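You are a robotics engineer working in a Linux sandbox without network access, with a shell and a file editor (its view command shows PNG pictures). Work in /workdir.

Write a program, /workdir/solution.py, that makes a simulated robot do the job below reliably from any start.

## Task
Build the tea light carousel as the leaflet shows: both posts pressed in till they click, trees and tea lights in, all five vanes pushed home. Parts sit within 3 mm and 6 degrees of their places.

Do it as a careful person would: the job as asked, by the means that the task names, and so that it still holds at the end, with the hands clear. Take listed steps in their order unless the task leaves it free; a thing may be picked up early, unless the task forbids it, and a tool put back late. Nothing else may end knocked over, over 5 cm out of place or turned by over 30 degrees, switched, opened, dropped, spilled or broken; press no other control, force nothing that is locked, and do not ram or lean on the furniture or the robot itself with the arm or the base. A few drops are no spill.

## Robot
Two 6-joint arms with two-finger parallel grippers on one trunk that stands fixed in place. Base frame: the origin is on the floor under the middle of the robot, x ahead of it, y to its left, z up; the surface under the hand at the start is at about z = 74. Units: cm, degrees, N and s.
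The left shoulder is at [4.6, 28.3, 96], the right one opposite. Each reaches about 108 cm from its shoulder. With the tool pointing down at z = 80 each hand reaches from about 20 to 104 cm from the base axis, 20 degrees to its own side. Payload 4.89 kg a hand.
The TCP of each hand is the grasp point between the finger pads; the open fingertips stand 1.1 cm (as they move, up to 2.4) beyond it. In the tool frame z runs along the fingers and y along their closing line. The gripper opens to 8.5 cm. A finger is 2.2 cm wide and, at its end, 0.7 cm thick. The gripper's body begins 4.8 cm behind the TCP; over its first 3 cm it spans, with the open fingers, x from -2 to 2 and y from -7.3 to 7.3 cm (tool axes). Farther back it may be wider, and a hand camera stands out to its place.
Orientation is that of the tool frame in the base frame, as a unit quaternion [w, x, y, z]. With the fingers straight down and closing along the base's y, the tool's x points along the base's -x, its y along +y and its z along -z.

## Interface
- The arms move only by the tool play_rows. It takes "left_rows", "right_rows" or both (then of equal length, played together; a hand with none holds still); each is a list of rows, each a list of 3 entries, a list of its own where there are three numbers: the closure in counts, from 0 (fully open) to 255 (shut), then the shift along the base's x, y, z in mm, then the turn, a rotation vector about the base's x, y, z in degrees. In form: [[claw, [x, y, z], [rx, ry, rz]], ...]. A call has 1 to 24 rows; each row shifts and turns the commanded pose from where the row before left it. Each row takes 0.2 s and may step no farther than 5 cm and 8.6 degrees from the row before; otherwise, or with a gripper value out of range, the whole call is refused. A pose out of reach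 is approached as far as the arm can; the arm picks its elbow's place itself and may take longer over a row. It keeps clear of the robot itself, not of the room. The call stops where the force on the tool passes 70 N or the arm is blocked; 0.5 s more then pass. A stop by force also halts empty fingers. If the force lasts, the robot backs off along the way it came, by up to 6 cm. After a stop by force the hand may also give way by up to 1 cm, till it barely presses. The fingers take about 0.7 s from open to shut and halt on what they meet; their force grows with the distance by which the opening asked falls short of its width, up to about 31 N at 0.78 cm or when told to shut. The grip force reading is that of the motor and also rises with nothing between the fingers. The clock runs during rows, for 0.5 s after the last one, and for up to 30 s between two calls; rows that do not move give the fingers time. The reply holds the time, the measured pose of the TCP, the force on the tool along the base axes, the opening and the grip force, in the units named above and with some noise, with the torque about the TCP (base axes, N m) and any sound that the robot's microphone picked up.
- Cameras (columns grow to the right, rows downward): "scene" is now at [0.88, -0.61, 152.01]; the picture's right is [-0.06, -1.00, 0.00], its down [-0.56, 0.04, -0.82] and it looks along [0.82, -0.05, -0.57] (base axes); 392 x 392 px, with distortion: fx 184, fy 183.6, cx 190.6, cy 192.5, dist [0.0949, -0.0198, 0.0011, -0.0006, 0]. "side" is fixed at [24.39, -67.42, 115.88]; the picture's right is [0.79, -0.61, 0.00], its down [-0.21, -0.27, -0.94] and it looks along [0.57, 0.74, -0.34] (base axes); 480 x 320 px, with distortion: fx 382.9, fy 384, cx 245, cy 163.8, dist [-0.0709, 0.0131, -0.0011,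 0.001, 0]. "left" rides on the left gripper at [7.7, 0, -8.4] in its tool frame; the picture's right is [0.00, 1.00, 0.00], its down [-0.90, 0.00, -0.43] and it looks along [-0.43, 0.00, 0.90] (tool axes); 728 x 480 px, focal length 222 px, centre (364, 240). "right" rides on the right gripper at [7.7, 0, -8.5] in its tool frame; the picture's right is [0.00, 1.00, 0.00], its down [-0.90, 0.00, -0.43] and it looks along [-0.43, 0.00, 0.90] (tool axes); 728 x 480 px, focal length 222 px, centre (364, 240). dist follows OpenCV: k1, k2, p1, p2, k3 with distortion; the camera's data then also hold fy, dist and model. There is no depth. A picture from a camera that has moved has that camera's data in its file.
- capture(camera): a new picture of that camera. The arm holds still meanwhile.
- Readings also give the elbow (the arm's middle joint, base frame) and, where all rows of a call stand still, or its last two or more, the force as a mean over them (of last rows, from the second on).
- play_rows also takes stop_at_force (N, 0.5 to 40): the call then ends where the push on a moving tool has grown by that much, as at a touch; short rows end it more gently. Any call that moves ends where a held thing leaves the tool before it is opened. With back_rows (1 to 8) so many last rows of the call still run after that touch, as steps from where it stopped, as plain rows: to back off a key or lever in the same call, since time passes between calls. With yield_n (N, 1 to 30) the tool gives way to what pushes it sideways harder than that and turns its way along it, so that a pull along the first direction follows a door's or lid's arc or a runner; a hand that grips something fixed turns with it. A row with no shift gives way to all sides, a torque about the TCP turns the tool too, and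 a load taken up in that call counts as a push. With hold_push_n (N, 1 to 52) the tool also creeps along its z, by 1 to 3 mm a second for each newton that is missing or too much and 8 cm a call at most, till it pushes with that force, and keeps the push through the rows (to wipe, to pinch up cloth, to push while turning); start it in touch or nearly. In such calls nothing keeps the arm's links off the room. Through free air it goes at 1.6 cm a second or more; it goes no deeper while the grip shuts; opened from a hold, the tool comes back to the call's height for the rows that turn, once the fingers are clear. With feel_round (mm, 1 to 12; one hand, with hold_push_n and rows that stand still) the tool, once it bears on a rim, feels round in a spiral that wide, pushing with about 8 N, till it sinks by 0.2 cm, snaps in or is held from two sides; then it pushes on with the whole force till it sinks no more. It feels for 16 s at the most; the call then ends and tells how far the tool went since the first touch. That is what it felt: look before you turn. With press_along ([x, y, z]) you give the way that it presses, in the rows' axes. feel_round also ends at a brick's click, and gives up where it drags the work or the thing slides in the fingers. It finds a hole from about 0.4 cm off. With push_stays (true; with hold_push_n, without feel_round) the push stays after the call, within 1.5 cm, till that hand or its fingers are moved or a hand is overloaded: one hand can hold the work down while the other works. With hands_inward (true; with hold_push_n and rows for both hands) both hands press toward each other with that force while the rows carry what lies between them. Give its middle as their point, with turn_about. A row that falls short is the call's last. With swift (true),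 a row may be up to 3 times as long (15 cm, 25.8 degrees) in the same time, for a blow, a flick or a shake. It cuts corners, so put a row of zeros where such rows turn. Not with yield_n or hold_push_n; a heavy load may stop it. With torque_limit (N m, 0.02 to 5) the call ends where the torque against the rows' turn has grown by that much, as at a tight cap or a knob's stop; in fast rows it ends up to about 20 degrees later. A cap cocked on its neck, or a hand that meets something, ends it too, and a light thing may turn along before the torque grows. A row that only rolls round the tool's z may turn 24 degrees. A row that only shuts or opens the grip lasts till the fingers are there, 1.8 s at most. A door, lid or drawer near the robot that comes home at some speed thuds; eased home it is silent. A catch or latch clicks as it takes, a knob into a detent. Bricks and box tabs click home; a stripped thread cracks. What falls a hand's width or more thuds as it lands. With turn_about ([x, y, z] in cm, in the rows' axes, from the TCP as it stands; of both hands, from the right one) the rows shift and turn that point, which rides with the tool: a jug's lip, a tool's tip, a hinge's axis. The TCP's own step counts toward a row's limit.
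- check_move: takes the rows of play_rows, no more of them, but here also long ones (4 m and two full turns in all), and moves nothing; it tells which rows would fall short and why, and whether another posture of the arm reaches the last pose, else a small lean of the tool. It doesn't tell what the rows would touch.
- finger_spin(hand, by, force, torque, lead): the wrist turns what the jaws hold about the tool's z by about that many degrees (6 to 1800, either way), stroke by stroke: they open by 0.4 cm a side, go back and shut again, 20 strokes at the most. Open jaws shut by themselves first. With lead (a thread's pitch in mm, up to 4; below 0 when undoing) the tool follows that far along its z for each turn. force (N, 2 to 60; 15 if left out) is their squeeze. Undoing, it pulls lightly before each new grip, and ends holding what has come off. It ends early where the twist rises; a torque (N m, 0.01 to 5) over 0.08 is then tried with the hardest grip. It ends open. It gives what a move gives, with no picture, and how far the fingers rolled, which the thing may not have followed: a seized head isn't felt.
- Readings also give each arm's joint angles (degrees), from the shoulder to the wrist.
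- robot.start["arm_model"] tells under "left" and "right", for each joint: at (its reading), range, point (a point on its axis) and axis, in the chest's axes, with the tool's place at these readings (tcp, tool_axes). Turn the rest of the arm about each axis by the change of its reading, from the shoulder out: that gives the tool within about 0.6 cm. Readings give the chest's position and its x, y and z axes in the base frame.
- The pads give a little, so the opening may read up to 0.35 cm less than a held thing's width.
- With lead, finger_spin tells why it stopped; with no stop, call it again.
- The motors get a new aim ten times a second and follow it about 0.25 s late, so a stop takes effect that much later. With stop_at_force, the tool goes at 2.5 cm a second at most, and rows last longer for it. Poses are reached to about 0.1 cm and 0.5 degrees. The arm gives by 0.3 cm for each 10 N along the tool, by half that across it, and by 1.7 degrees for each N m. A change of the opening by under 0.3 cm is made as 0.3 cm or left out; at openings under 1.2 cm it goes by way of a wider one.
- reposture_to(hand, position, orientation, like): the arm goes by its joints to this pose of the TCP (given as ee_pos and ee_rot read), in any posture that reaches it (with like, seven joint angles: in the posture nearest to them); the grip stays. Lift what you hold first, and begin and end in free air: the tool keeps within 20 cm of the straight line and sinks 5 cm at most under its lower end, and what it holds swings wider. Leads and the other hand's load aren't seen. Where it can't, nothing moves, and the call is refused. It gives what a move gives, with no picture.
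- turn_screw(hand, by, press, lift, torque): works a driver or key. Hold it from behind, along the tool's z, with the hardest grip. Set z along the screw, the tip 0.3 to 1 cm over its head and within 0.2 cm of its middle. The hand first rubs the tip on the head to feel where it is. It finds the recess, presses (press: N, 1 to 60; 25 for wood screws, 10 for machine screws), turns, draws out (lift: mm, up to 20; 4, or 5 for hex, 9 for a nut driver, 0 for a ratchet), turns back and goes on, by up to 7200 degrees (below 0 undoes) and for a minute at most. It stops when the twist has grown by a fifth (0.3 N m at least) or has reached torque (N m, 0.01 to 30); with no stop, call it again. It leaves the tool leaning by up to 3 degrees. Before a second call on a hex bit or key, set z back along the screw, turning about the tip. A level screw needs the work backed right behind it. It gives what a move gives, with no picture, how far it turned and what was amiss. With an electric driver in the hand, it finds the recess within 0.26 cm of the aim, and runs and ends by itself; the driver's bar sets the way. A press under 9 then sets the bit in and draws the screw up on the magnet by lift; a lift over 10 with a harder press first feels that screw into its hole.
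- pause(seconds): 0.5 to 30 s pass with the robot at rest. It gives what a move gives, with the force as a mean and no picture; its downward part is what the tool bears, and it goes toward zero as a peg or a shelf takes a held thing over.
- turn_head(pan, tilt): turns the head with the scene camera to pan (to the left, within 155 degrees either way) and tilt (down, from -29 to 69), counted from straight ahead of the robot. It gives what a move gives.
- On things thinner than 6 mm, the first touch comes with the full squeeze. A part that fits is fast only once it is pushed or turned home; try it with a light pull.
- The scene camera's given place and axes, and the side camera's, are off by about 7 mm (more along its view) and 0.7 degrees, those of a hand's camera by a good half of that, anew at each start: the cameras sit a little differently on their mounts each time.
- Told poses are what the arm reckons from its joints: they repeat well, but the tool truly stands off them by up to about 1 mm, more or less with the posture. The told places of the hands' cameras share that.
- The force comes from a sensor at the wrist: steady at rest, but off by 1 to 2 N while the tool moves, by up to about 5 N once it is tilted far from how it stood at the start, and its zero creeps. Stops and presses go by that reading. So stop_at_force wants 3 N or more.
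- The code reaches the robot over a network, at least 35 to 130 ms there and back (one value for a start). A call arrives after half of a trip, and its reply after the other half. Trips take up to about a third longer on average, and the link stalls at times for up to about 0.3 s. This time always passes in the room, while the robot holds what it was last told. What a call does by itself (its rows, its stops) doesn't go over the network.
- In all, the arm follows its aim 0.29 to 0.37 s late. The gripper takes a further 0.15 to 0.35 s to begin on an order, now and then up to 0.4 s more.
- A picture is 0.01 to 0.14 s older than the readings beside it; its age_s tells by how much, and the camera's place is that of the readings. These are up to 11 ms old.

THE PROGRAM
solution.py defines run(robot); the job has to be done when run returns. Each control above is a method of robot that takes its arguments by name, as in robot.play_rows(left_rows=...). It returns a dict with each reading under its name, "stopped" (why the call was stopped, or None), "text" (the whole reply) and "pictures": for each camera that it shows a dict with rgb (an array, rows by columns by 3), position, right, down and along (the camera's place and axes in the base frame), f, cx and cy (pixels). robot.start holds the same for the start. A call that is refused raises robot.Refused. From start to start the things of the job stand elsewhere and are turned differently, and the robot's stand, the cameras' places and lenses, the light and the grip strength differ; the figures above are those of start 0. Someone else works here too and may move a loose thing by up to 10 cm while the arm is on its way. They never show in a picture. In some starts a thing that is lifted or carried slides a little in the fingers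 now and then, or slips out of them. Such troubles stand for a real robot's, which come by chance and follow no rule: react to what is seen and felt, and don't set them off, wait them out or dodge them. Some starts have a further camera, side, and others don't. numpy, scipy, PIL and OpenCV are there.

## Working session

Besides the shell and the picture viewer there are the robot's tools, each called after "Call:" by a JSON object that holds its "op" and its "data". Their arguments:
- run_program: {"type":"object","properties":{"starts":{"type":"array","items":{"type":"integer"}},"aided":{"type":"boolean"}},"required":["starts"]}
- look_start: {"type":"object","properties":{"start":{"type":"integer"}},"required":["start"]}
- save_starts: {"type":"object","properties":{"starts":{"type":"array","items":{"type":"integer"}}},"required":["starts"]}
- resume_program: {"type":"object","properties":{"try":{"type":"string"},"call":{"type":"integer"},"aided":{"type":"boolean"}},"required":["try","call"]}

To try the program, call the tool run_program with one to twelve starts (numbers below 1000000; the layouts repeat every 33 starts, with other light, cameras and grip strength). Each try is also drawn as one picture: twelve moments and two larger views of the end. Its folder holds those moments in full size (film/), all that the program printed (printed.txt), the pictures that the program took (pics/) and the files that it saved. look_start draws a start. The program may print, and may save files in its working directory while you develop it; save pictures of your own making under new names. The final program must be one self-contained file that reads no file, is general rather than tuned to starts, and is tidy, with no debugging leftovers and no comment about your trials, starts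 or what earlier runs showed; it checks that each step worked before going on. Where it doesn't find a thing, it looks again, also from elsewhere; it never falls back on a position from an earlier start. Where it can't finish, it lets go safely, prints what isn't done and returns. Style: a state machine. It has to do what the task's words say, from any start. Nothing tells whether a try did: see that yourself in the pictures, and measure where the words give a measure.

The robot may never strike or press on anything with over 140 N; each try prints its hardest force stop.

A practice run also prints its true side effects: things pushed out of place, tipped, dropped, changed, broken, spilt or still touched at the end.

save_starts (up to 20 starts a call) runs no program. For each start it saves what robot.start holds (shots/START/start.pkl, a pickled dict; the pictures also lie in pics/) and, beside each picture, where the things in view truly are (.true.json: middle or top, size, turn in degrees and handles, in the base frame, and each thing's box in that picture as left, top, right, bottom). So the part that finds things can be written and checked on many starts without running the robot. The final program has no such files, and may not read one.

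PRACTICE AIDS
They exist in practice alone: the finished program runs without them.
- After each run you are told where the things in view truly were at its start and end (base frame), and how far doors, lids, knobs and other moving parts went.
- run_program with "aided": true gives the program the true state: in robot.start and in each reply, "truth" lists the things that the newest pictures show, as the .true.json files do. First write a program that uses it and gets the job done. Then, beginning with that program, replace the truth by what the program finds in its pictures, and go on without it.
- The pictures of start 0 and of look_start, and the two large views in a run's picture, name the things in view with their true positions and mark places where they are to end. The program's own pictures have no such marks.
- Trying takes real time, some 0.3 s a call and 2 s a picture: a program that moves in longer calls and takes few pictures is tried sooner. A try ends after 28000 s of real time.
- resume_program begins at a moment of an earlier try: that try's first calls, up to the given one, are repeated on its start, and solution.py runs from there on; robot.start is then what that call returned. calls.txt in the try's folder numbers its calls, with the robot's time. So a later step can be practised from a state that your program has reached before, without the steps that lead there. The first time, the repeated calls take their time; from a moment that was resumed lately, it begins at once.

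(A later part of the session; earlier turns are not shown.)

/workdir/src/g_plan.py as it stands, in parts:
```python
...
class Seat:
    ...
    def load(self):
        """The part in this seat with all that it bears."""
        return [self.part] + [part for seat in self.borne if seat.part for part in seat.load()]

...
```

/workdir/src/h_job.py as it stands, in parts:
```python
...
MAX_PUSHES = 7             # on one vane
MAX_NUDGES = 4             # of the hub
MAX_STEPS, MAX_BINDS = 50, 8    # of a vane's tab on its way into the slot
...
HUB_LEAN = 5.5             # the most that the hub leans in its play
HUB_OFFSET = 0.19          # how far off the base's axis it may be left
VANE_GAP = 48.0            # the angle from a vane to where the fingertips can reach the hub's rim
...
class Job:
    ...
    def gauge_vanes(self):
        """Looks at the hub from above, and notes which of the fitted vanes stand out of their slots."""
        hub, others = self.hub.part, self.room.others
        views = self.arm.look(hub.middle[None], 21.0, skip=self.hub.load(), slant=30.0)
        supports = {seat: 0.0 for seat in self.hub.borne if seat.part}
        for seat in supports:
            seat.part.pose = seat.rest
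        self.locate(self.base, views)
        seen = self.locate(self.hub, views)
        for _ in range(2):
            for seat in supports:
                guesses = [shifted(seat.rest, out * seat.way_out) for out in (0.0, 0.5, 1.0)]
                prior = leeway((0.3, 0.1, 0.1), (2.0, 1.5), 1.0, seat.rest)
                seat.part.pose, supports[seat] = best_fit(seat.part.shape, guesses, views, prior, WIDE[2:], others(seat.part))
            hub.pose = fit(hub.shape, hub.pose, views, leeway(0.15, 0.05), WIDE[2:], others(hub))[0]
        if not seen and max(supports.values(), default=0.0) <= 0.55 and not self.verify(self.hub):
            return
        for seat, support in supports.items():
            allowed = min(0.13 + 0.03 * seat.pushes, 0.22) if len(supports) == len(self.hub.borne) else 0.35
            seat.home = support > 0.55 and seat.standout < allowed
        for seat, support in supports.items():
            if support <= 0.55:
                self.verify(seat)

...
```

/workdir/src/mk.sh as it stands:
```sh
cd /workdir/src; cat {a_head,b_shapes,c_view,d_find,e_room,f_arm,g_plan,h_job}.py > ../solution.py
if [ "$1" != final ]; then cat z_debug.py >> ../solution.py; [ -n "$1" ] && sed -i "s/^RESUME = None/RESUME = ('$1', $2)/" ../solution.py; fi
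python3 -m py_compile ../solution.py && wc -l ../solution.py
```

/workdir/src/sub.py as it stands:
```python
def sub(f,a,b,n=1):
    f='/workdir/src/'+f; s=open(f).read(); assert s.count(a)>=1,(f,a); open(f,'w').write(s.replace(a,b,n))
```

Call:
{"op": "run_program", "data": {"starts": [1018,1005,1112,1127,1090,1003], "aided": true}}

```text
start 1018: the program ran to its end; ended at 1424 s after 707 calls; force stops 0; side effects: none; picture: runs/063_start1018/film.png
truly, at the start (base frame, cm): carousel turntable middle [74.4, 19.0, 76.8], turned -90.0 degrees; wooden tree middle [80.7, 38.2, 76.6], turned 72.0 degrees; beeswax tea light middle [71.7, -17.6, 75.7], turned 175.0 degrees; wooden tree middle [76.2, 27.3, 77.5], turned -28.0 degrees; beeswax tea light middle [75.7, -39.2, 74.8], turned 64.0 degrees; carousel bridge middle [66.8, 3.6, 75.4], turned 90.0 degrees; carousel spindle middle [90.4, 26.0, 82.4], turned -90.0 degrees; carousel hub middle [78.4, -16.5, 75.9], turned -90.0 degrees; carousel vane middle [89.7, -17.5, 75.7], turned 0.0 degrees; carousel vane middle [89.7, -24.5, 75.7], turned 0.0 degrees; carousel vane middle [89.7, -31.5, 75.7], turned 0.0 degrees; carousel vane middle [78.7, -24.5, 75.7], turned 0.0 degrees; carousel vane middle [78.7, -31.5, 75.7], turned 0.0 degrees; carousel post middle [90.4, 33.0, 81.7], turned -90.0 degrees; carousel post middle [90.4, 19.0, 81.7], turned -90.0 degrees; carousel base middle [83.9, 0.0, 76.4], turned -90.0 degrees
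truly, at the end (base frame, cm): carousel turntable middle [83.9, 0.0, 78.6], turned -88.0 degrees; wooden tree middle [83.8, 2.9, 80.5], turned 52.0 degrees; beeswax tea light middle [90.8, 0.0, 77.7], turned -172.0 degrees; wooden tree middle [84.0, -2.9, 80.5], turned -57.0 degrees; beeswax tea light middle [76.9, -0.1, 77.7], turned 137.0 degrees; carousel bridge middle [83.9, -0.1, 88.4], turned 90.0 degrees; carousel spindle middle [83.8, 0.0, 86.2], turned -136.0 degrees; carousel hub middle [83.8, -0.2, 93.4], turned -14.0 degrees; carousel vane middle [84.1, -5.6, 93.1], turned -87.0 degrees; carousel vane middle [78.7, -2.1, 93.1], turned -160.0 degrees; carousel vane middle [80.4, 4.0, 93.2], turned 128.0 degrees; carousel vane middle [86.7, 4.3, 93.3], turned 56.0 degrees; carousel vane middle [89.1, -1.6, 93.2], turned -15.0 degrees; carousel post middle [83.9, -7.2, 82.4], turned -114.0 degrees; carousel post middle [83.9, 7.2, 82.4], turned -102.0 degrees
miss light; miss vane; the carousel is built
calls 707 sim 1424 real 2658

start 1005: the program ran to its end; ended at 1329 s after 685 calls; force stops 0; side effects: none; picture: runs/063_start1005/film.png
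truly, at the start (base frame, cm): carousel turntable middle [85.5, 11.2, 76.5], turned 51.0 degrees; wooden tree middle [76.0, 27.6, 77.5], turned -166.0 degrees; beeswax tea light middle [68.9, -23.1, 75.7], turned -46.0 degrees; wooden tree middle [80.3, 22.4, 77.5], turned -86.0 degrees; beeswax tea light middle [77.6, -43.3, 75.3], turned -147.0 degrees; carousel bridge middle [72.9, -5.0, 75.4], turned -90.0 degrees; carousel spindle middle [95.4, 21.0, 82.4], turned -90.0 degrees; carousel hub middle [85.4, -22.2, 75.9], turned -80.0 degrees; carousel vane middle [94.7, -22.5, 75.7], turned 0.0 degrees; carousel vane middle [94.7, -29.5, 75.7], turned 0.0 degrees; carousel vane middle [94.7, -36.5, 75.7], turned 0.0 degrees; carousel vane middle [83.7, -29.5, 75.7], turned 0.0 degrees; carousel vane middle [83.7, -36.5, 75.7], turned 0.0 degrees; carousel post middle [95.4, 28.0, 81.7], turned -90.0 degrees; carousel post middle [95.4, 14.0, 81.7], turned -90.0 degrees
truly, at the end (base frame, cm): carousel turntable middle [88.8, -5.0, 78.6], turned 94.0 degrees; wooden tree middle [89.0, -7.9, 80.5], turned 164.0 degrees; beeswax tea light middle [95.7, -4.9, 77.7], turned -35.0 degrees; wooden tree middle [88.7, -2.1, 80.5], turned -100.0 degrees; beeswax tea light middle [82.0, -4.9, 77.7], turned -108.0 degrees; carousel bridge middle [88.8, -4.9, 88.4], turned -90.0 degrees; carousel spindle middle [88.8, -5.0, 86.2], turned -121.0 degrees; carousel hub middle [88.8, -4.9, 93.4], turned -17.0 degrees; carousel vane middle [88.8, -10.3, 93.3], turned -90.0 degrees; carousel vane middle [83.7, -6.6, 93.2], turned -163.0 degrees; carousel vane middle [85.6, -0.5, 93.1], turned 125.0 degrees; carousel vane middle [93.9, -6.6, 93.2], turned -19.0 degrees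; carousel vane middle [92.0, -0.6, 93.2], turned 53.0 degrees; carousel post middle [88.8, -12.2, 82.4], turned -114.0 degrees; carousel post middle [88.8, 2.2, 82.4], turned -102.0 degrees
miss vane; miss vane; miss vane; miss vane; the carousel is built
calls 685 sim 1329 real 2541

start 1112: the program ran to its end; ended at 1548 s after 757 calls; force stops 0; side effects: none; picture: runs/063_start1112/film.png
truly, at the start (base frame, cm): carousel turntable middle [79.4, 29.0, 76.8], turned -90.0 degrees; wooden tree middle [86.3, 52.0, 74.9], turned 162.0 degrees; beeswax tea light middle [69.4, -3.1, 75.7], turned 45.0 degrees; wooden tree middle [87.0, 28.1, 77.5], turned 103.0 degrees; beeswax tea light middle [91.7, -27.5, 75.5], turned -1.0 degrees; carousel bridge middle [72.9, 10.0, 75.4], turned -90.0 degrees; carousel spindle middle [95.4, 36.0, 82.4], turned -90.0 degrees; carousel hub middle [79.3, -6.1, 75.9], turned -84.0 degrees; carousel vane middle [94.7, -7.5, 75.7], turned 0.0 degrees; carousel vane middle [94.7, -14.5, 75.7], turned 0.0 degrees; carousel vane middle [94.7, -21.5, 75.7], turned 0.0 degrees; carousel vane middle [83.7, -14.5, 75.7], turned 0.0 degrees; carousel vane middle [83.7, -21.5, 75.7], turned 0.0 degrees; carousel post middle [95.4, 43.0, 81.7], turned -90.0 degrees; carousel post middle [95.4, 29.0, 81.7], turned -90.0 degrees; carousel project board middle [85.4, 10.0, 75.1], turned -90.0 degrees
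truly, at the end (base frame, cm): carousel turntable middle [88.9, 10.0, 78.6], turned -87.0 degrees; wooden tree middle [88.7, 12.9, 80.5], turned 78.0 degrees; beeswax tea light middle [95.8, 9.9, 77.7], turned 57.0 degrees; wooden tree middle [89.0, 7.1, 80.5], turned 88.0 degrees; beeswax tea light middle [81.9, 10.0, 77.7], turned 52.0 degrees; carousel bridge middle [88.9, 10.0, 88.4], turned -90.0 degrees; carousel spindle middle [88.9, 10.0, 86.2], turned -139.0 degrees; carousel hub middle [88.9, 9.9, 93.4], turned 61.0 degrees; carousel vane middle [94.3, 8.8, 93.1], turned -13.0 degrees; carousel vane middle [89.4, 4.5, 93.2], turned -86.0 degrees; carousel vane middle [84.0, 7.8, 93.2], turned -157.0 degrees; carousel vane middle [91.7, 14.7, 93.2], turned 59.0 degrees; carousel vane middle [85.4, 14.0, 93.2], turned 131.0 degrees; carousel post middle [88.9, 2.8, 82.4], turned -103.0 degrees; carousel post middle [88.9, 17.2, 82.4], turned -102.0 degrees
miss vane; the carousel is built
calls 757 sim 1548 real 3011

start 1127: the program ran to its end; ended at 1588 s after 803 calls; force stops 0; side effects: none; picture: runs/063_start1127/film.png
truly, at the start (base frame, cm): carousel turntable middle [79.6, 6.3, 76.5], turned 13.0 degrees; wooden tree middle [86.1, 25.3, 77.5], turned -5.0 degrees; beeswax tea light middle [71.3, -24.8, 75.7], turned -137.0 degrees; wooden tree middle [73.6, 17.7, 77.5], turned 24.0 degrees; beeswax tea light middle [80.2, -48.8, 75.2], turned -159.0 degrees; carousel bridge middle [67.0, -6.5, 75.4], turned 80.0 degrees; carousel spindle middle [90.4, 16.0, 82.4], turned -90.0 degrees; carousel hub middle [79.7, -24.5, 75.9], turned -32.0 degrees; carousel vane middle [89.7, -27.5, 75.7], turned 0.0 degrees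; carousel vane middle [89.7, -34.5, 75.7], turned 0.0 degrees; carousel vane middle [89.7, -41.5, 75.7], turned 0.0 degrees; carousel vane middle [78.7, -34.5, 75.7], turned 0.0 degrees; carousel vane middle [78.7, -41.5, 75.7], turned 0.0 degrees; carousel post middle [90.4, 23.0, 81.7], turned -90.0 degrees; carousel post middle [90.4, 9.0, 81.7], turned -90.0 degrees
truly, at the end (base frame, cm): carousel turntable middle [83.9, -10.0, 78.6], turned 90.0 degrees; wooden tree middle [83.9, -12.9, 80.5], turned -61.0 degrees; beeswax tea light middle [77.1, -10.0, 77.7], turned -125.0 degrees; wooden tree middle [83.9, -7.1, 80.5], turned 5.0 degrees; beeswax tea light middle [90.8, -10.0, 77.7], turned -122.0 degrees; carousel bridge middle [83.8, -10.0, 88.4], turned 90.0 degrees; carousel spindle middle [83.9, -10.0, 86.2], turned -128.0 degrees; carousel hub middle [83.8, -10.1, 93.4], turned 53.0 degrees; carousel vane middle [83.7, -15.4, 93.2], turned -93.0 degrees; carousel vane middle [87.2, -5.8, 93.2], turned 52.0 degrees; carousel vane middle [78.6, -11.5, 93.2], turned -165.0 degrees; carousel vane middle [80.9, -5.5, 93.2], turned 123.0 degrees; carousel vane middle [88.9, -11.9, 93.2], turned -21.0 degrees; carousel post middle [83.9, -2.8, 82.4], turned -102.0 degrees; carousel post middle [83.9, -17.2, 82.4], turned -102.0 degrees
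TRANSPORT: the tree slipped out of the fingers
miss tree; miss tree; miss light; miss hub; miss hub; TRANSPORT: the vane slipped out of the fingers
the carousel is built
calls 803 sim 1588 real 3164

start 1090: the program ran to its end; ended at 1809 s after 883 calls; force stops 0; side effects: none; picture: runs/063_start1090/film.png
truly, at the start (base frame, cm): carousel turntable middle [72.8, 26.1, 76.5], turned -74.0 degrees; wooden tree middle [85.5, 43.5, 74.9], turned -39.0 degrees; beeswax tea light middle [71.4, -18.5, 75.7], turned -16.0 degrees; wooden tree middle [81.5, 17.4, 77.5], turned 31.0 degrees; beeswax tea light middle [74.2, -37.7, 75.5], turned -87.0 degrees; carousel bridge middle [62.6, 6.8, 75.2], turned -84.0 degrees; carousel spindle middle [90.4, 26.0, 82.4], turned -90.0 degrees; carousel hub middle [80.7, -15.9, 75.9], turned -1.0 degrees; carousel vane middle [89.7, -17.5, 75.7], turned 0.0 degrees; carousel vane middle [89.7, -24.5, 75.7], turned 0.0 degrees; carousel vane middle [89.7, -31.5, 75.7], turned 0.0 degrees; carousel vane middle [78.7, -24.5, 75.7], turned 0.0 degrees; carousel vane middle [78.7, -31.5, 75.7], turned 0.0 degrees; carousel post middle [90.4, 33.0, 81.7], turned -90.0 degrees; carousel post middle [90.4, 19.0, 81.7], turned -90.0 degrees; carousel project board middle [80.4, 0.0, 75.1], turned -90.0 degrees
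truly, at the end (base frame, cm): carousel turntable middle [83.9, 0.0, 78.6], turned -92.0 degrees; wooden tree middle [83.8, -2.8, 80.5], turned 10.0 degrees; beeswax tea light middle [90.8, 0.0, 77.7], turned -4.0 degrees; wooden tree middle [83.9, 3.0, 80.5], turned 24.0 degrees; beeswax tea light middle [76.9, 0.0, 77.7], turned -36.0 degrees; carousel bridge middle [83.9, 0.1, 88.4], turned -90.0 degrees; carousel spindle middle [84.0, 0.2, 86.2], turned -128.0 degrees; carousel hub middle [84.1, 0.3, 93.4], turned 55.0 degrees; carousel vane middle [84.1, -5.1, 93.3], turned -91.0 degrees; carousel vane middle [80.8, 4.7, 93.2], turned 127.0 degrees; carousel vane middle [79.0, -1.3, 93.3], turned -162.0 degrees; carousel vane middle [87.4, 4.8, 93.0], turned 53.0 degrees; carousel vane middle [89.3, -1.3, 93.1], turned -19.0 degrees; carousel post middle [83.9, -7.1, 82.4], turned -114.0 degrees; carousel post middle [83.9, 7.3, 82.4], turned -102.0 degrees
FIND: the turntable is not where it was
TRANSPORT: the tree slipped out of the fingers
miss post; the carousel is built
calls 883 sim 1808 real 3646

start 1003: the program ran to its end; ended at 1502 s after 753 calls; force stops 0; side effects: none; picture: runs/063_start1003/film.png
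truly, at the start (base frame, cm): carousel turntable middle [73.0, 25.9, 76.5], turned -124.0 degrees; wooden tree middle [77.8, 36.0, 77.5], turned 86.0 degrees; beeswax tea light middle [65.8, -21.1, 75.7], turned -178.0 degrees; wooden tree middle [78.7, 14.9, 77.5], turned -19.0 degrees; beeswax tea light middle [70.9, -28.1, 75.7], turned 102.0 degrees; carousel bridge middle [64.2, 5.0, 75.4], turned 89.0 degrees; carousel spindle middle [90.4, 26.0, 82.4], turned -90.0 degrees; carousel hub middle [78.4, -16.5, 75.9], turned -90.0 degrees; carousel vane middle [89.7, -17.5, 75.7], turned 0.0 degrees; carousel vane middle [89.7, -24.5, 75.7], turned 0.0 degrees; carousel vane middle [89.7, -31.5, 75.7], turned 0.0 degrees; carousel vane middle [78.7, -24.5, 75.7], turned 0.0 degrees; carousel vane middle [78.7, -31.5, 75.7], turned 0.0 degrees; carousel post middle [90.4, 33.0, 81.7], turned -90.0 degrees; carousel post middle [90.4, 19.0, 81.7], turned -90.0 degrees; carousel project board middle [80.4, 0.0, 75.1], turned -90.0 degrees
truly, at the end (base frame, cm): carousel turntable middle [83.9, 0.0, 78.6], turned -91.0 degrees; wooden tree middle [83.9, -2.9, 80.5], turned 56.0 degrees; beeswax tea light middle [77.0, 0.1, 77.7], turned -166.0 degrees; wooden tree middle [83.9, 2.8, 80.5], turned -27.0 degrees; beeswax tea light middle [90.8, 0.0, 77.7], turned 115.0 degrees; carousel bridge middle [84.0, 0.0, 88.4], turned 90.0 degrees; carousel spindle middle [83.9, 0.0, 86.2], turned -106.0 degrees; carousel hub middle [83.9, 0.0, 93.4], turned -8.0 degrees; carousel vane middle [84.8, -5.3, 93.3], turned -80.0 degrees; carousel vane middle [79.1, -2.4, 93.2], turned -154.0 degrees; carousel vane middle [80.1, 3.8, 93.2], turned 134.0 degrees; carousel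 vane middle [89.3, -0.9, 93.2], turned -10.0 degrees; carousel vane middle [86.4, 4.9, 93.2], turned 62.0 degrees; carousel post middle [83.9, -7.2, 82.4], turned -114.0 degrees; carousel post middle [83.9, 7.2, 82.4], turned -102.0 degrees
miss spindle; the carousel is built
calls 753 sim 1502 real 2851
```

```bash
cd /workdir/src; cat > t_tail.py <<'EOF'
import sys,pickle,re,numpy as np
np.set_printoptions(suppress=True,precision=2,linewidth=220)
for f in sys.argv[1:]:
    D=pickle.load(open('/workdir/runs/%s/dbg.pkl'%f,'rb')); G={}; print('==',f)
    st=[(int(m[1]),m[2]) for m in re.finditer(r'^#(\d+) (\w+)',open('/workdir/runs/%s/log.txt'%f).read(),re.M)]
    for F in D['fits']:
        if F['state'] in('GAUGE','INSPECT'): G.setdefault(F['views'][-1][0],[]).append(F)
    prev=0
    for n,Fs in G.items():
        h=[F for F in Fs if F['members'][0][0]=='hub']; b=[F for F in Fs if F['members'][0][0]=='base']
        T=Fs[0]['truth']; g=lambda k:[t for t in T if t['name'].endswith(k)]
        if not h or not b or not g('hub') or len(g('post'))<2 or sum(t['centre'][2]>92 for t in g('vane'))<5: continue
        true=np.array(g('hub')[0]['centre'][:2])-np.mean([t['centre'][:2] for t in g('post')],0)
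        est=(h[-1]['pose']@[0,0,1,1])[:2]-b[-1]['pose'][:2,3]; H=np.array(g('hub')[0]['centre'])
        rad=[np.linalg.norm(np.array(t['centre'])-H) for t in g('vane')]
        acts=[s for k,s in st if prev<=k<n and s in('PUSH_HOME','CENTRE_HUB','TURN_HUB')][-1:]; prev=n
        print(n,acts,'true',true,'%.2f'%np.linalg.norm(true),'est',est,'%.2f'%np.linalg.norm(est),'t',g('hub')[0]['tilt'],'y',g('hub')[0]['yaw'],'rad',np.array(rad))
    print(st[-3:])
EOF
python3 t_tail.py $(ls ../runs | grep ^063)
```

```text
== 063_start1003
599 ['TURN_HUB'] true [0. 0.] 0.00 est [ 0.04 -0.02] 0.05 t 0 y -15.0 rad [5.41 5.32 5.42 5.51 5.47]
625 ['PUSH_HOME'] true [-0.3  0.2] 0.36 est [-0.24  0.25] 0.34 t 2 y -15.0 rad [5.4  5.42 5.51 5.39 5.58]
654 ['PUSH_HOME'] true [-0.3 -0.3] 0.42 est [-0.27 -0.3 ] 0.40 t 2 y -11.0 rad [5.34 5.39 5.46 5.41 5.42]
663 ['CENTRE_HUB'] true [-0.1 -0.1] 0.14 est [-0.1  -0.12] 0.15 t 1 y -11.0 rad [5.53 5.56 5.46 5.44 5.42]
687 ['PUSH_HOME'] true [ 0.2 -0.3] 0.36 est [ 0.14 -0.26] 0.29 t 2 y -9.0 rad [5.57 5.59 5.38 5.48 5.46]
717 ['PUSH_HOME'] true [-0.1  0.3] 0.32 est [-0.14  0.25] 0.28 t 1 y -7.0 rad [5.39 5.55 5.31 5.46 5.37]
742 ['PUSH_HOME'] true [0.2 0.3] 0.36 est [0.15 0.22] 0.26 t 2 y -8.0 rad [5.48 5.37 5.31 5.49 5.43]
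752 ['CENTRE_HUB'] true [0. 0.] 0.00 est [-0.   -0.04] 0.04 t 0 y -8.0 rad [5.38 5.37 5.38 5.48 5.5 ]
[(748, 'GAUGE'), (752, 'CENTRE_HUB'), (752, 'FINISH')]
== 063_start1005
684 ['TURN_HUB'] true [0.  0.1] 0.10 est [-0.   -0.01] 0.01 t 0 y -17.0 rad [5.4  5.38 5.45 5.38 5.36]
[(674, 'INSPECT'), (684, 'CENTRE_HUB'), (684, 'FINISH')]
== 063_start1018
626 ['TURN_HUB'] true [-0.1  0. ] 0.10 est [-0.11  0.11] 0.16 t 1 y -17.0 rad [5.3  5.44 5.67 5.73 5.38]
655 ['PUSH_HOME'] true [-0.3 -0.3] 0.42 est [-0.21 -0.24] 0.31 t 2 y -16.0 rad [5.41 5.38 5.58 5.44 5.44]
677 ['PUSH_HOME'] true [ 0.1 -0.3] 0.32 est [ 0.13 -0.23] 0.27 t 1 y -14.0 rad [5.42 5.45 5.34 5.41 5.49]
688 ['CENTRE_HUB'] true [-0.1 -0.2] 0.22 est [-0.13 -0.07] 0.14 t 1 y -14.0 rad [5.42 5.45 5.41 5.35 5.49]
697 ['CENTRE_HUB'] true [-0.1 -0.2] 0.22 est [-0.16 -0.07] 0.18 t 1 y -14.0 rad [5.42 5.45 5.41 5.35 5.49]
706 ['CENTRE_HUB'] true [-0.1 -0.2] 0.22 est [-0.16 -0.09] 0.18 t 1 y -14.0 rad [5.42 5.45 5.41 5.35 5.49]
[(702, 'GAUGE'), (706, 'CENTRE_HUB'), (706, 'FINISH')]
== 063_start1090
691 ['TURN_HUB'] true [-0.1 -0. ] 0.10 est [-0.11 -0.04] 0.12 t 0 y 55.0 rad [5.4  5.53 5.35 5.51 5.47]
701 ['CENTRE_HUB'] true [ 0. -0.] 0.00 est [0.04 0.06] 0.08 t 1 y 56.0 rad [5.3  5.59 5.47 5.67 5.61]
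730 ['PUSH_HOME'] true [-0.2 -0.3] 0.36 est [-0.21 -0.24] 0.32 t 1 y 57.0 rad [5.41 5.56 5.51 5.41 5.51]
755 ['PUSH_HOME'] true [-0.3 -0. ] 0.30 est [-0.26  0.08] 0.28 t 1 y 55.0 rad [5.4  5.62 5.45 5.44 5.32]
784 ['PUSH_HOME'] true [ 0.2 -0.3] 0.36 est [ 0.12 -0.29] 0.31 t 2 y 56.0 rad [5.41 5.36 5.51 5.38 5.35]
794 ['CENTRE_HUB'] true [ 0.  -0.2] 0.20 est [-0.09 -0.13] 0.16 t 1 y 56.0 rad [5.41 5.42 5.51 5.41 5.44]
805 ['CENTRE_HUB'] true [ 0.  -0.1] 0.10 est [-0.13  0.03] 0.14 t 0 y 56.0 rad [5.41 5.42 5.47 5.47 5.44]
828 ['PUSH_HOME'] true [0.  0.1] 0.10 est [-0.07  0.29] 0.29 t 1 y 56.0 rad [5.3  5.45 5.47 5.56 5.54]
854 ['PUSH_HOME'] true [-0.3  0.2] 0.36 est [-0.26  0.19] 0.32 t 2 y 55.0 rad [5.4  5.49 5.57 5.59 5.44]
880 ['PUSH_HOME'] true [0.2 0.2] 0.28 est [0.09 0.36] 0.37 t 2 y 55.0 rad [5.4  5.5  5.35 5.59 5.45]
[(876, 'GAUGE'), (880, 'CENTRE_HUB'), (880, 'FINISH')]
== 063_start1112
635 ['TURN_HUB'] true [-0.1 -0.1] 0.14 est [ 0.06 -0.09] 0.11 t 0 y 54.0 rad [5.44 5.71 5.45 5.79 5.56]
658 ['PUSH_HOME'] true [0.  0.2] 0.20 est [0.06 0.18] 0.19 t 1 y 55.0 rad [5.44 5.4  5.47 5.73 5.62]
692 ['PUSH_HOME'] true [-0.2 -0.3] 0.36 est [-0.14 -0.2 ] 0.25 t 1 y 55.0 rad [5.38 5.41 5.55 5.44 5.61]
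714 ['PUSH_HOME'] true [ 0.2 -0.3] 0.36 est [ 0.15 -0.23] 0.27 t 1 y 58.0 rad [5.39 5.41 5.54 5.41 5.4 ]
723 ['CENTRE_HUB'] true [-0.1 -0.1] 0.14 est [-0.04 -0.  ] 0.04 t 0 y 57.0 rad [5.51 5.51 5.42 5.47 5.36]
746 ['PUSH_HOME'] true [0.3 0.1] 0.32 est [0.25 0.15] 0.29 t 2 y 60.0 rad [5.44 5.53 5.37 5.34 5.38]
756 ['CENTRE_HUB'] true [ 0.  -0.1] 0.10 est [-0.01 -0.01] 0.01 t 0 y 61.0 rad [5.52 5.43 5.33 5.56 5.39]
[(752, 'GAUGE'), (756, 'CENTRE_HUB'), (756, 'FINISH')]
== 063_start1127
743 ['TURN_HUB'] true [0. 0.] 0.00 est [ 0.03 -0.07] 0.08 t 0 y 53.0 rad [5.3  5.57 5.42 5.47 5.54]
771 ['PUSH_HOME'] true [-0.2 -0.3] 0.36 est [-0.15 -0.28] 0.32 t 2 y 54.0 rad [5.41 5.36 5.45 5.47 5.51]
793 ['PUSH_HOME'] true [-0.3  0. ] 0.30 est [-0.22  0.12] 0.25 t 1 y 52.0 rad [5.31 5.4  5.39 5.45 5.38]
802 ['CENTRE_HUB'] true [-0.1 -0.1] 0.14 est [-0.02 -0.  ] 0.02 t 0 y 53.0 rad [5.3  5.49 5.39 5.44 5.41]
[(798, 'GAUGE'), (802, 'CENTRE_HUB'), (802, 'FINISH')]
```

```bash
cd /workdir/src; cat > /tmp/ed.py <<'EOF'
from sub import sub
f='h_job.py'
sub(f,'MAX_NUDGES = 4             # of the hub','MAX_NUDGES = 3             # of the hub')
sub(f,'HUB_OFFSET = 0.19          # how','HUB_OFFSET = 0.2           # how')
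sub(f,'allowed = min(0.13 + 0.03 * seat.pushes, 0.22) if','allowed = min(0.13 + 0.03 * max(seat.pushes, self.nudges), 0.22) if')
EOF
PYTHONPATH=. python3 /tmp/ed.py; sed -i '/^HUB_OFFSET = 0.08/d' z_debug.py; bash mk.sh; python3 t_nudge.py 063_start1112 | cut -c1-150; bash mk.sh final; cp ../solution.py ../final_v2.py.txt; mkdir -p ../src_bak13; cp [a-h]_*.py z_debug.py ../src_bak13/; diff ../final_v1.py.txt ../solution.py; sed -n 1,22p ../solution.py; python3 -c "
for s in (3001,3004,3009,3013,3016,3019,3022,3026,3029,3032,3039,3044): print(s, s%33, end='; ')"
```

```text
2589 ../solution.py
063_start1112 [89. 10.] off  -42 r pitch 45 vane gap 0.78 pen 0.35 z 0.55 low 0.55 dir 12 0.6s
063_start1112 [89. 10.] off   30 l pitch 20 vane gap 0.51 pen 0.35 z 0.83 low 0.55 dir 14 0.5s
063_start1112 [89. 10.] off  102 l pitch 20 vane gap 0.69 pen 0.34 z 0.82 low 0.55 dir 8 0.6s
063_start1112 [89. 10.] off  174 l pitch 30 vane gap 0.75 pen 0.34 z 0.90 low 0.55 dir 9 0.6s
063_start1112 [89. 10.] off -114 l pitch 20 vane gap 0.59 pen 0.33 z 0.83 low 0.55 dir 10 0.6s
2488 ../solution.py
1637a1638
> MAX_NUDGES = 3             # of the hub
1652a1654,1656
> HUB_OFFSET = 0.2           # how far off the base's axis it may be left
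> VANE_GAP = 48.0            # the angle from a vane to where the fingertips can reach the hub's rim
> SHUT_TIPS = lattice(np.linspace(-PAD_HALF, PAD_HALF, 9), np.linspace(-0.72, 0.72, 7), fingertip(0) - np.linspace(0, 1, 11))
1686c1690,1691
<     INSPECT = auto()       # see whether all parts still do
---
>     INSPECT = auto()       # see whether all parts still sit in their places
>     CENTRE_HUB = auto()    # nudge the hub back to the middle, if the pushes have left it aside in its play
1705c1710
<         self.setbacks = self.misses = self.record = 0
---
>         self.setbacks = self.misses = self.record = self.nudges = 0
1934c1939
<             allowed = min(0.13 + 0.03 * seat.pushes, 0.22) if len(supports) == len(self.hub.borne) else 0.35
---
>             allowed = min(0.13 + 0.03 * max(seat.pushes, self.nudges), 0.22) if len(supports) == len(self.hub.borne) else 0.35
2338c2343
<         wishes = wishes or [wrap(bearing - seat.bearing) for bearing in LAST_BEARINGS]
---
>         wishes = wishes or sorted((wrap(bearing - seat.bearing) for bearing in LAST_BEARINGS), key=abs)
2403c2408
<         return State.FINISH if all(seat.home for seat in self.seats) else State.CHOOSE
---
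>         return State.CENTRE_HUB if all(seat.home for seat in self.seats) else State.CHOOSE
2420c2425,2441
<         return State.FINISH if all(seat.home for seat in self.seats) else State.CHOOSE
---
>         return State.CENTRE_HUB if all(seat.home for seat in self.seats) else State.CHOOSE
> 
>     def centre_hub(self):
>         hub = self.hub.part
>         off = (hub.middle - self.base.part.pose[:3, 3]) * [1, 1, 0]
>         if np.linalg.norm(off) < HUB_OFFSET or self.nudges == MAX_NUDGES:
>             return State.FINISH
>         self.nudges += 1
>         out = max((yawed(seat.bearing + VANE_GAP)[:3, 0] for seat in self.hub.borne), key=lambda way: way @ off)
>         pushes = [Push(arm, hub, hub.middle + (HUB_RADIUS + 1.9) * out + 0.55 * UP, -1.9 * out) for arm in self.arms]
>         start, arm = self.get_ready(pushes).tool, self.arm
>         poses = line(start, shifted(start, -2.2 * out), 0.02)
>         touch = poses[np.argmax([hub.clearance(carry(pose, SHUT_TIPS)).min() < 0 for pose in poses])]
>         arm.slide(shifted(touch, 0.4 * out), 0.3)
>         arm.play(line(arm.aim, shifted(arm.aim, (touch - arm.pose)[:3, 3] - (off @ out) * out), 0.1), still=2)
>         arm.arrive(line(arm.aim, start, 0.3) + line(start, shifted(start, APPROACH * UP), 1.0))
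>         return State.GAUGE
"""Builds the tea light carousel, part by part in the leaflet's order.

The hand cameras find the parts by their colours and measure them by fitting shape models to their edges.
Each part is gripped, lined up by a picture, felt into its seat and checked; the state machine is Job.
Lengths are in cm, angles in degrees, forces in N, and poses are 4 x 4 matrices in the base frame.
"""

from enum import Enum, auto
from functools import cached_property
from itertools import islice

import cv2
import numpy as np
from scipy import ndimage
from scipy.optimize import linear_sum_assignment
from scipy.spatial.transform import Rotation

UP = np.array([0.0, 0.0, 1.0])
HANDS = ("left", "right")


# --------------------------------------------------------------------------- geometry
3001 31; 3004 1; 3009 6; 3013 10; 3016 13; 3019 16; 3022 19; 3026 23; 3029 26; 3032 29; 3039 3; 3044 8; 
```

Call:
{"op": "run_program", "data": {"starts": [3001,3004,3009,3013,3016,3019]}}

```text
start 3001: the program ran to its end; ended at 1539 s after 766 calls; force stops 0; side effects: none; picture: runs/064_start3001/film.png
truly, at the start (base frame, cm): carousel turntable middle [82.4, 16.1, 76.5], turned -166.0 degrees; wooden tree middle [94.3, 34.0, 77.5], turned 166.0 degrees; beeswax tea light middle [64.6, -31.0, 75.7], turned -115.0 degrees; wooden tree middle [77.6, 28.3, 77.5], turned -40.0 degrees; beeswax tea light middle [89.7, -36.6, 75.7], turned 98.0 degrees; carousel bridge middle [64.7, -4.0, 75.4], turned 86.0 degrees; carousel spindle middle [90.4, 26.0, 82.4], turned -90.0 degrees; carousel hub middle [78.4, -16.5, 75.9], turned -90.0 degrees; carousel vane middle [89.7, -17.5, 75.7], turned 0.0 degrees; carousel vane middle [89.7, -24.5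, 75.7], turned 0.0 degrees; carousel vane middle [89.7, -31.5, 75.7], turned 0.0 degrees; carousel vane middle [78.7, -24.5, 75.7], turned 0.0 degrees; carousel vane middle [78.7, -31.5, 75.7], turned 0.0 degrees; carousel post middle [90.4, 33.0, 81.7], turned -90.0 degrees; carousel post middle [90.4, 19.0, 81.7], turned -90.0 degrees
truly, at the end (base frame, cm): carousel turntable middle [83.9, 0.1, 78.6], turned -84.0 degrees; wooden tree middle [83.5, 2.9, 80.5], turned 164.0 degrees; beeswax tea light middle [76.9, 0.1, 77.7], turned -91.0 degrees; wooden tree middle [84.1, -2.8, 80.5], turned -88.0 degrees; beeswax tea light middle [90.7, 0.0, 77.7], turned 146.0 degrees; carousel bridge middle [83.8, 0.0, 88.4], turned 90.0 degrees; carousel spindle middle [83.9, 0.0, 86.2], turned -105.0 degrees; carousel hub middle [83.8, 0.0, 93.4], turned -12.0 degrees; carousel vane middle [84.3, -5.5, 93.1], turned -86.0 degrees; carousel vane middle [78.7, -2.2, 93.1], turned -158.0 degrees; carousel vane middle [80.3, 4.0, 93.2], turned 130.0 degrees; carousel vane middle [89.0, -1.3, 93.2], turned -14.0 degrees; carousel vane middle [86.6, 4.6, 93.2], turned 58.0 degrees; carousel post middle [83.8, -7.2, 82.4], turned -114.0 degrees; carousel post middle [83.9, 7.2, 82.4], turned -102.0 degrees
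TRANSPORT: there is no clear way for the tree
WITHDRAW: the vane does not go in
the carousel is built

start 3004: the program ran to its end; ended at 1684 s after 856 calls; force stops 0; side effects: none; picture: runs/064_start3004/film.png
truly, at the start (base frame, cm): carousel turntable middle [72.8, 26.1, 76.5], turned -74.0 degrees; wooden tree middle [85.5, 43.5, 74.9], turned -39.0 degrees; beeswax tea light middle [71.4, -18.5, 75.7], turned -16.0 degrees; wooden tree middle [81.5, 17.4, 77.5], turned 31.0 degrees; beeswax tea light middle [74.2, -37.7, 75.5], turned -87.0 degrees; carousel bridge middle [62.6, 6.8, 75.2], turned -84.0 degrees; carousel spindle middle [90.4, 26.0, 82.4], turned -90.0 degrees; carousel hub middle [80.7, -15.9, 75.9], turned -1.0 degrees; carousel vane middle [89.7, -17.5, 75.7], turned 0.0 degrees; carousel vane middle [89.7, -24.5, 75.7], turned 0.0 degrees; carousel vane middle [89.7, -31.5, 75.7], turned 0.0 degrees; carousel vane middle [78.7, -24.5, 75.7], turned 0.0 degrees; carousel vane middle [78.7, -31.5, 75.7], turned 0.0 degrees; carousel post middle [90.4, 33.0, 81.7], turned -90.0 degrees; carousel post middle [90.4, 19.0, 81.7], turned -90.0 degrees
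truly, at the end (base frame, cm): carousel turntable middle [83.9, 0.1, 78.6], turned -87.0 degrees; wooden tree middle [84.0, -2.8, 80.5], turned 98.0 degrees; beeswax tea light middle [90.7, 0.0, 77.7], turned -4.0 degrees; wooden tree middle [83.7, 3.0, 80.5], turned 17.0 degrees; beeswax tea light middle [76.9, 0.1, 77.7], turned -39.0 degrees; carousel bridge middle [83.8, 0.1, 88.4], turned -90.0 degrees; carousel spindle middle [83.8, 0.1, 86.2], turned -127.0 degrees; carousel hub middle [83.7, 0.1, 93.4], turned 56.0 degrees; carousel vane middle [83.8, -5.3, 93.2], turned -89.0 degrees; carousel vane middle [78.6, -1.7, 93.1], turned -162.0 degrees; carousel vane middle [80.5, 4.5, 93.1], turned 126.0 degrees; carousel vane middle [88.9, -1.5, 93.2], turned -18.0 degrees; carousel vane middle [86.9, 4.5, 93.2], turned 54.0 degrees; carousel post middle [83.8, -7.1, 82.4], turned -114.0 degrees; carousel post middle [83.8, 7.3, 82.4], turned -102.0 degrees
the carousel is built

start 3009: the program ran to its end; ended at 1398 s after 678 calls; force stops 0; side effects: none; picture: runs/064_start3009/film.png
truly, at the start (base frame, cm): carousel turntable middle [82.6, 15.9, 76.7], turned -88.0 degrees; wooden tree middle [77.9, 31.7, 77.5], turned -118.0 degrees; beeswax tea light middle [68.8, -27.9, 75.7], turned -14.0 degrees; wooden tree middle [80.1, 23.2, 75.8], turned -97.0 degrees; beeswax tea light middle [87.8, -43.7, 75.3], turned -156.0 degrees; carousel bridge middle [67.8, 11.5, 75.2], turned 94.0 degrees; carousel spindle middle [95.4, 21.0, 82.4], turned -90.0 degrees; carousel hub middle [83.4, -21.5, 75.9], turned -90.0 degrees; carousel vane middle [94.7, -22.5, 75.7], turned 0.0 degrees; carousel vane middle [94.7, -29.5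, 75.7], turned 0.0 degrees; carousel vane middle [94.7, -36.5, 75.7], turned 0.0 degrees; carousel vane middle [83.7, -29.5, 75.7], turned 0.0 degrees; carousel vane middle [83.7, -36.5, 75.7], turned 0.0 degrees; carousel post middle [95.4, 28.0, 81.7], turned -90.0 degrees; carousel post middle [95.4, 14.0, 81.7], turned -90.0 degrees
truly, at the end (base frame, cm): carousel turntable middle [88.9, -5.0, 78.6], turned -99.0 degrees; wooden tree middle [88.4, -7.8, 80.5], turned -136.0 degrees; beeswax tea light middle [95.7, -4.9, 77.7], turned -1.0 degrees; wooden tree middle [89.3, -2.1, 80.5], turned -164.0 degrees; beeswax tea light middle [81.9, -5.0, 77.7], turned -129.0 degrees; carousel bridge middle [88.8, -5.0, 88.4], turned 90.0 degrees; carousel spindle middle [88.9, -5.0, 86.2], turned -118.0 degrees; carousel hub middle [88.8, -5.0, 93.4], turned -18.0 degrees; carousel vane middle [88.7, -10.5, 93.1], turned -92.0 degrees; carousel vane middle [83.6, -6.6, 93.1], turned -164.0 degrees; carousel vane middle [85.7, -0.5, 93.2], turned 124.0 degrees; carousel vane middle [94.0, -6.8, 93.2], turned -20.0 degrees; carousel vane middle [92.1, -0.7, 93.2], turned 52.0 degrees; carousel post middle [88.9, -12.2, 82.4], turned -114.0 degrees; carousel post middle [88.9, 2.2, 82.4], turned -102.0 degrees
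the carousel is built

start 3013: the program ran to its end; ended at 1231 s after 564 calls; force stops 0; side effects: carousel spindle on the floor; picture: runs/064_start3013/film.png
truly, at the start (base frame, cm): carousel turntable middle [86.4, 7.2, 76.5], turned -33.0 degrees; wooden tree middle [78.9, 26.3, 77.5], turned 28.0 degrees; beeswax tea light middle [70.6, -28.5, 75.7], turned -63.0 degrees; wooden tree middle [77.9, 17.2, 77.5], turned 69.0 degrees; beeswax tea light middle [71.2, -44.2, 75.7], turned 155.0 degrees; carousel bridge middle [72.9, -10.0, 75.4], turned -90.0 degrees; carousel spindle middle [95.4, 16.0, 82.4], turned -90.0 degrees; carousel hub middle [80.5, -23.5, 75.9], turned 173.0 degrees; carousel vane middle [94.7, -27.5, 75.7], turned 0.0 degrees; carousel vane middle [94.7, -34.5, 75.7], turned 0.0 degrees; carousel vane middle [94.7, -41.5, 75.7], turned 0.0 degrees; carousel vane middle [83.7, -34.5, 75.7], turned 0.0 degrees; carousel vane middle [83.7, -41.5, 75.7], turned 0.0 degrees; carousel post middle [95.4, 23.0, 81.7], turned -90.0 degrees; carousel post middle [95.4, 9.0, 81.7], turned -90.0 degrees; carousel base middle [88.9, -10.0, 76.4], turned -90.0 degrees
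truly, at the end (base frame, cm): carousel turntable middle [88.9, -10.0, 78.6], turned -89.0 degrees; wooden tree middle [88.9, -7.1, 80.5], turned 10.0 degrees; beeswax tea light middle [82.0, -10.0, 77.7], turned -51.0 degrees; wooden tree middle [88.9, -12.9, 80.5], turned 64.0 degrees; beeswax tea light middle [95.7, -10.0, 77.7], turned 179.0 degrees; carousel bridge middle [88.9, -10.0, 88.4], turned -90.0 degrees; carousel spindle middle [23.9, -37.0, 0.5], turned 140.0 degrees; carousel hub middle [80.5, -23.5, 75.9], turned 173.0 degrees; carousel vane middle [94.7, -27.5, 75.7], turned 0.0 degrees; carousel vane middle [94.7, -34.5, 75.7], turned 0.0 degrees; carousel vane middle [94.7, -41.5, 75.7], turned 0.0 degrees; carousel vane middle [83.7, -34.5, 75.7], turned 0.0 degrees; carousel vane middle [83.7, -41.5, 75.7], turned 0.0 degrees; carousel post middle [88.9, -17.2, 82.4], turned -114.0 degrees; carousel post middle [88.9, -2.8, 82.4], turned -102.0 degrees
TRANSPORT: the spindle slipped out of the fingers
IDENTIFY: not found: spindle
FIND: the spindle is not where it was
CHOOSE: no spindle was found
CHOOSE: no spindle was found
CHOOSE: no spindle was found
CHOOSE: no spindle was found
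CHOOSE: no spindle was found
FIND: the spindle is not where it was
CHOOSE: no spindle was found
not fitted: spindle, hub, vane, vane, vane, vane, vane

start 3016: the program ran to its end; ended at 2324 s after 1121 calls; force stops 0; side effects: none; picture: runs/064_start3016/film.png
truly, at the start (base frame, cm): carousel turntable middle [73.0, 25.9, 76.5], turned -124.0 degrees; wooden tree middle [77.8, 36.0, 77.5], turned 86.0 degrees; beeswax tea light middle [65.8, -21.1, 75.7], turned -178.0 degrees; wooden tree middle [78.7, 14.9, 77.5], turned -19.0 degrees; beeswax tea light middle [70.9, -28.1, 75.7], turned 102.0 degrees; carousel bridge middle [64.2, 5.0, 75.4], turned 89.0 degrees; carousel spindle middle [90.4, 26.0, 82.4], turned -90.0 degrees; carousel hub middle [78.4, -16.5, 75.9], turned -90.0 degrees; carousel vane middle [89.7, -17.5, 75.7], turned 0.0 degrees; carousel vane middle [89.7, -24.5, 75.7], turned 0.0 degrees; carousel vane middle [89.7, -31.5, 75.7], turned 0.0 degrees; carousel vane middle [78.7, -24.5, 75.7], turned 0.0 degrees; carousel vane middle [78.7, -31.5, 75.7], turned 0.0 degrees; carousel post middle [90.4, 33.0, 81.7], turned -90.0 degrees; carousel post middle [90.4, 19.0, 81.7], turned -90.0 degrees
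truly, at the end (base frame, cm): carousel turntable middle [83.9, 0.1, 78.6], turned -90.0 degrees; wooden tree middle [83.9, 2.9, 80.5], turned 53.0 degrees; beeswax tea light middle [77.0, 0.0, 77.7], turned -166.0 degrees; wooden tree middle [83.9, -2.8, 80.5], turned -39.0 degrees; beeswax tea light middle [90.8, 0.0, 77.7], turned 115.0 degrees; carousel bridge middle [83.9, 0.1, 88.4], turned 90.0 degrees; carousel spindle middle [83.8, 0.1, 86.2], turned 164.0 degrees; carousel hub middle [83.8, 0.3, 93.4], turned -129.0 degrees; carousel vane middle [80.4, -3.8, 93.3], turned -130.0 degrees; carousel vane middle [84.3, 5.8, 93.0], turned 84.0 degrees; carousel vane middle [78.8, 2.4, 92.9], turned 157.0 degrees; carousel vane middle [94.5, 8.8, 75.0], turned -159.0 degrees; carousel vane middle [74.2, 5.8, 75.0], turned 60.0 degrees; carousel post middle [83.9, -7.1, 82.4], turned -114.0 degrees; carousel post middle [83.9, 7.3, 82.4], turned -102.0 degrees
WITHDRAW: the vane does not go in
GAUGE: a fitted part has come off
GAUGE: a fitted part has come off
GAUGE: a fitted part has come off
SHOVE: the vane cannot be gripped where it lies
not fitted: vane, vane

start 3019: the program ran to its end; ended at 817 s after 435 calls; force stops 0; side effects: none; picture: runs/064_start3019/film.png
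truly, at the start (base frame, cm): carousel turntable middle [74.4, 19.0, 76.8], turned -90.0 degrees; wooden tree middle [77.4, 36.0, 77.5], turned 42.0 degrees; beeswax tea light middle [64.3, -12.6, 75.7], turned 2.0 degrees; wooden tree middle [74.4, 27.6, 77.5], turned 37.0 degrees; beeswax tea light middle [65.0, -35.3, 75.7], turned 81.0 degrees; carousel bridge middle [63.9, 6.2, 75.4], turned -81.0 degrees; carousel spindle middle [90.4, 26.0, 82.4], turned -90.0 degrees; carousel hub middle [78.4, -16.5, 75.9], turned -90.0 degrees; carousel vane middle [89.7, -17.5, 75.7], turned 0.0 degrees; carousel vane middle [89.7, -24.5, 75.7], turned 0.0 degrees; carousel vane middle [89.7, -31.5, 75.7], turned 0.0 degrees; carousel vane middle [78.7, -24.5, 75.7], turned 0.0 degrees; carousel vane middle [78.7, -31.5, 75.7], turned 0.0 degrees; carousel post middle [90.4, 33.0, 81.7], turned -90.0 degrees; carousel post middle [90.4, 19.0, 81.7], turned -90.0 degrees
truly, at the end (base frame, cm): carousel turntable middle [83.9, 0.0, 78.6], turned -87.0 degrees; wooden tree middle [83.8, 2.9, 80.5], turned 15.0 degrees; beeswax tea light middle [90.8, -0.1, 77.7], turned 1.0 degrees; wooden tree middle [84.0, -2.9, 80.5], turned 12.0 degrees; beeswax tea light middle [77.0, -0.1, 77.7], turned 117.0 degrees; carousel bridge middle [67.2, 17.6, 75.4], turned -90.0 degrees; carousel spindle middle [90.4, 26.0, 82.4], turned -90.0 degrees; carousel hub middle [78.4, -16.5, 75.9], turned -90.0 degrees; carousel vane middle [89.7, -17.5, 75.7], turned 0.0 degrees; carousel vane middle [89.7, -24.5, 75.7], turned 0.0 degrees; carousel vane middle [89.7, -31.5, 75.7], turned 0.0 degrees; carousel vane middle [78.7, -24.5, 75.7], turned 0.0 degrees; carousel vane middle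 [78.7, -31.5, 75.7], turned 0.0 degrees; carousel post middle [83.9, -7.2, 82.4], turned -114.0 degrees; carousel post middle [83.9, 7.2, 82.4], turned -102.0 degrees
INSERT: the bridge does not go in
not fitted: bridge, spindle, hub, vane, vane, vane, vane, vane
```

```bash
cd /workdir/runs; ls 064_start3019 064_start3019/film | head -40; ls 064_start3019/pics | wc -l; ls 064_start3019/pics | tail -70 | grep png | tr '\n' ' '; cat 064_start3019/printed.txt | tail -5; tail -5 064_start3019/calls.txt; cmp /workdir/solution.py /workdir/final_v2.py.txt && echo same
```

```text
064_start3019:
calls.txt
film
film.png
pics
printed.txt
solution.py

064_start3019/film:
00_0s.png
01_26s.png
02_70s.png
03_100s.png
04_131s.png
05_197s.png
06_271s.png
07_343s.png
08_429s.png
09_533s.png
10_695s.png
11_817s.png
238
290_left.png 293_left.png 295_left.png 297_left.png 301_left.png 304_left.png 317_right.png 319_right.png 321_right.png 324_right.png 326_right.png 330_right.png 333_right.png 339_right.png 345_right.png 353_right.png 359_right.png 365_right.png 371_right.png 378_right.png 384_right.png 390_right.png 396_right.png 403_right.png 409_right.png 414_right.png 420_right.png 426_right.png 433_right.png 439_right.png 445_right.png 451_right.png 456_right.png 463_right.png 469_right.png INSERT: the bridge does not go in
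not fitted: bridge, spindle, hub, vane, vane, vane, vane, vane
431 807.4 s play_rows
432 808.3 s play_rows
433 809.9 s play_rows
434 812.1 s play_rows
435 816.7 s play_rows
same
```

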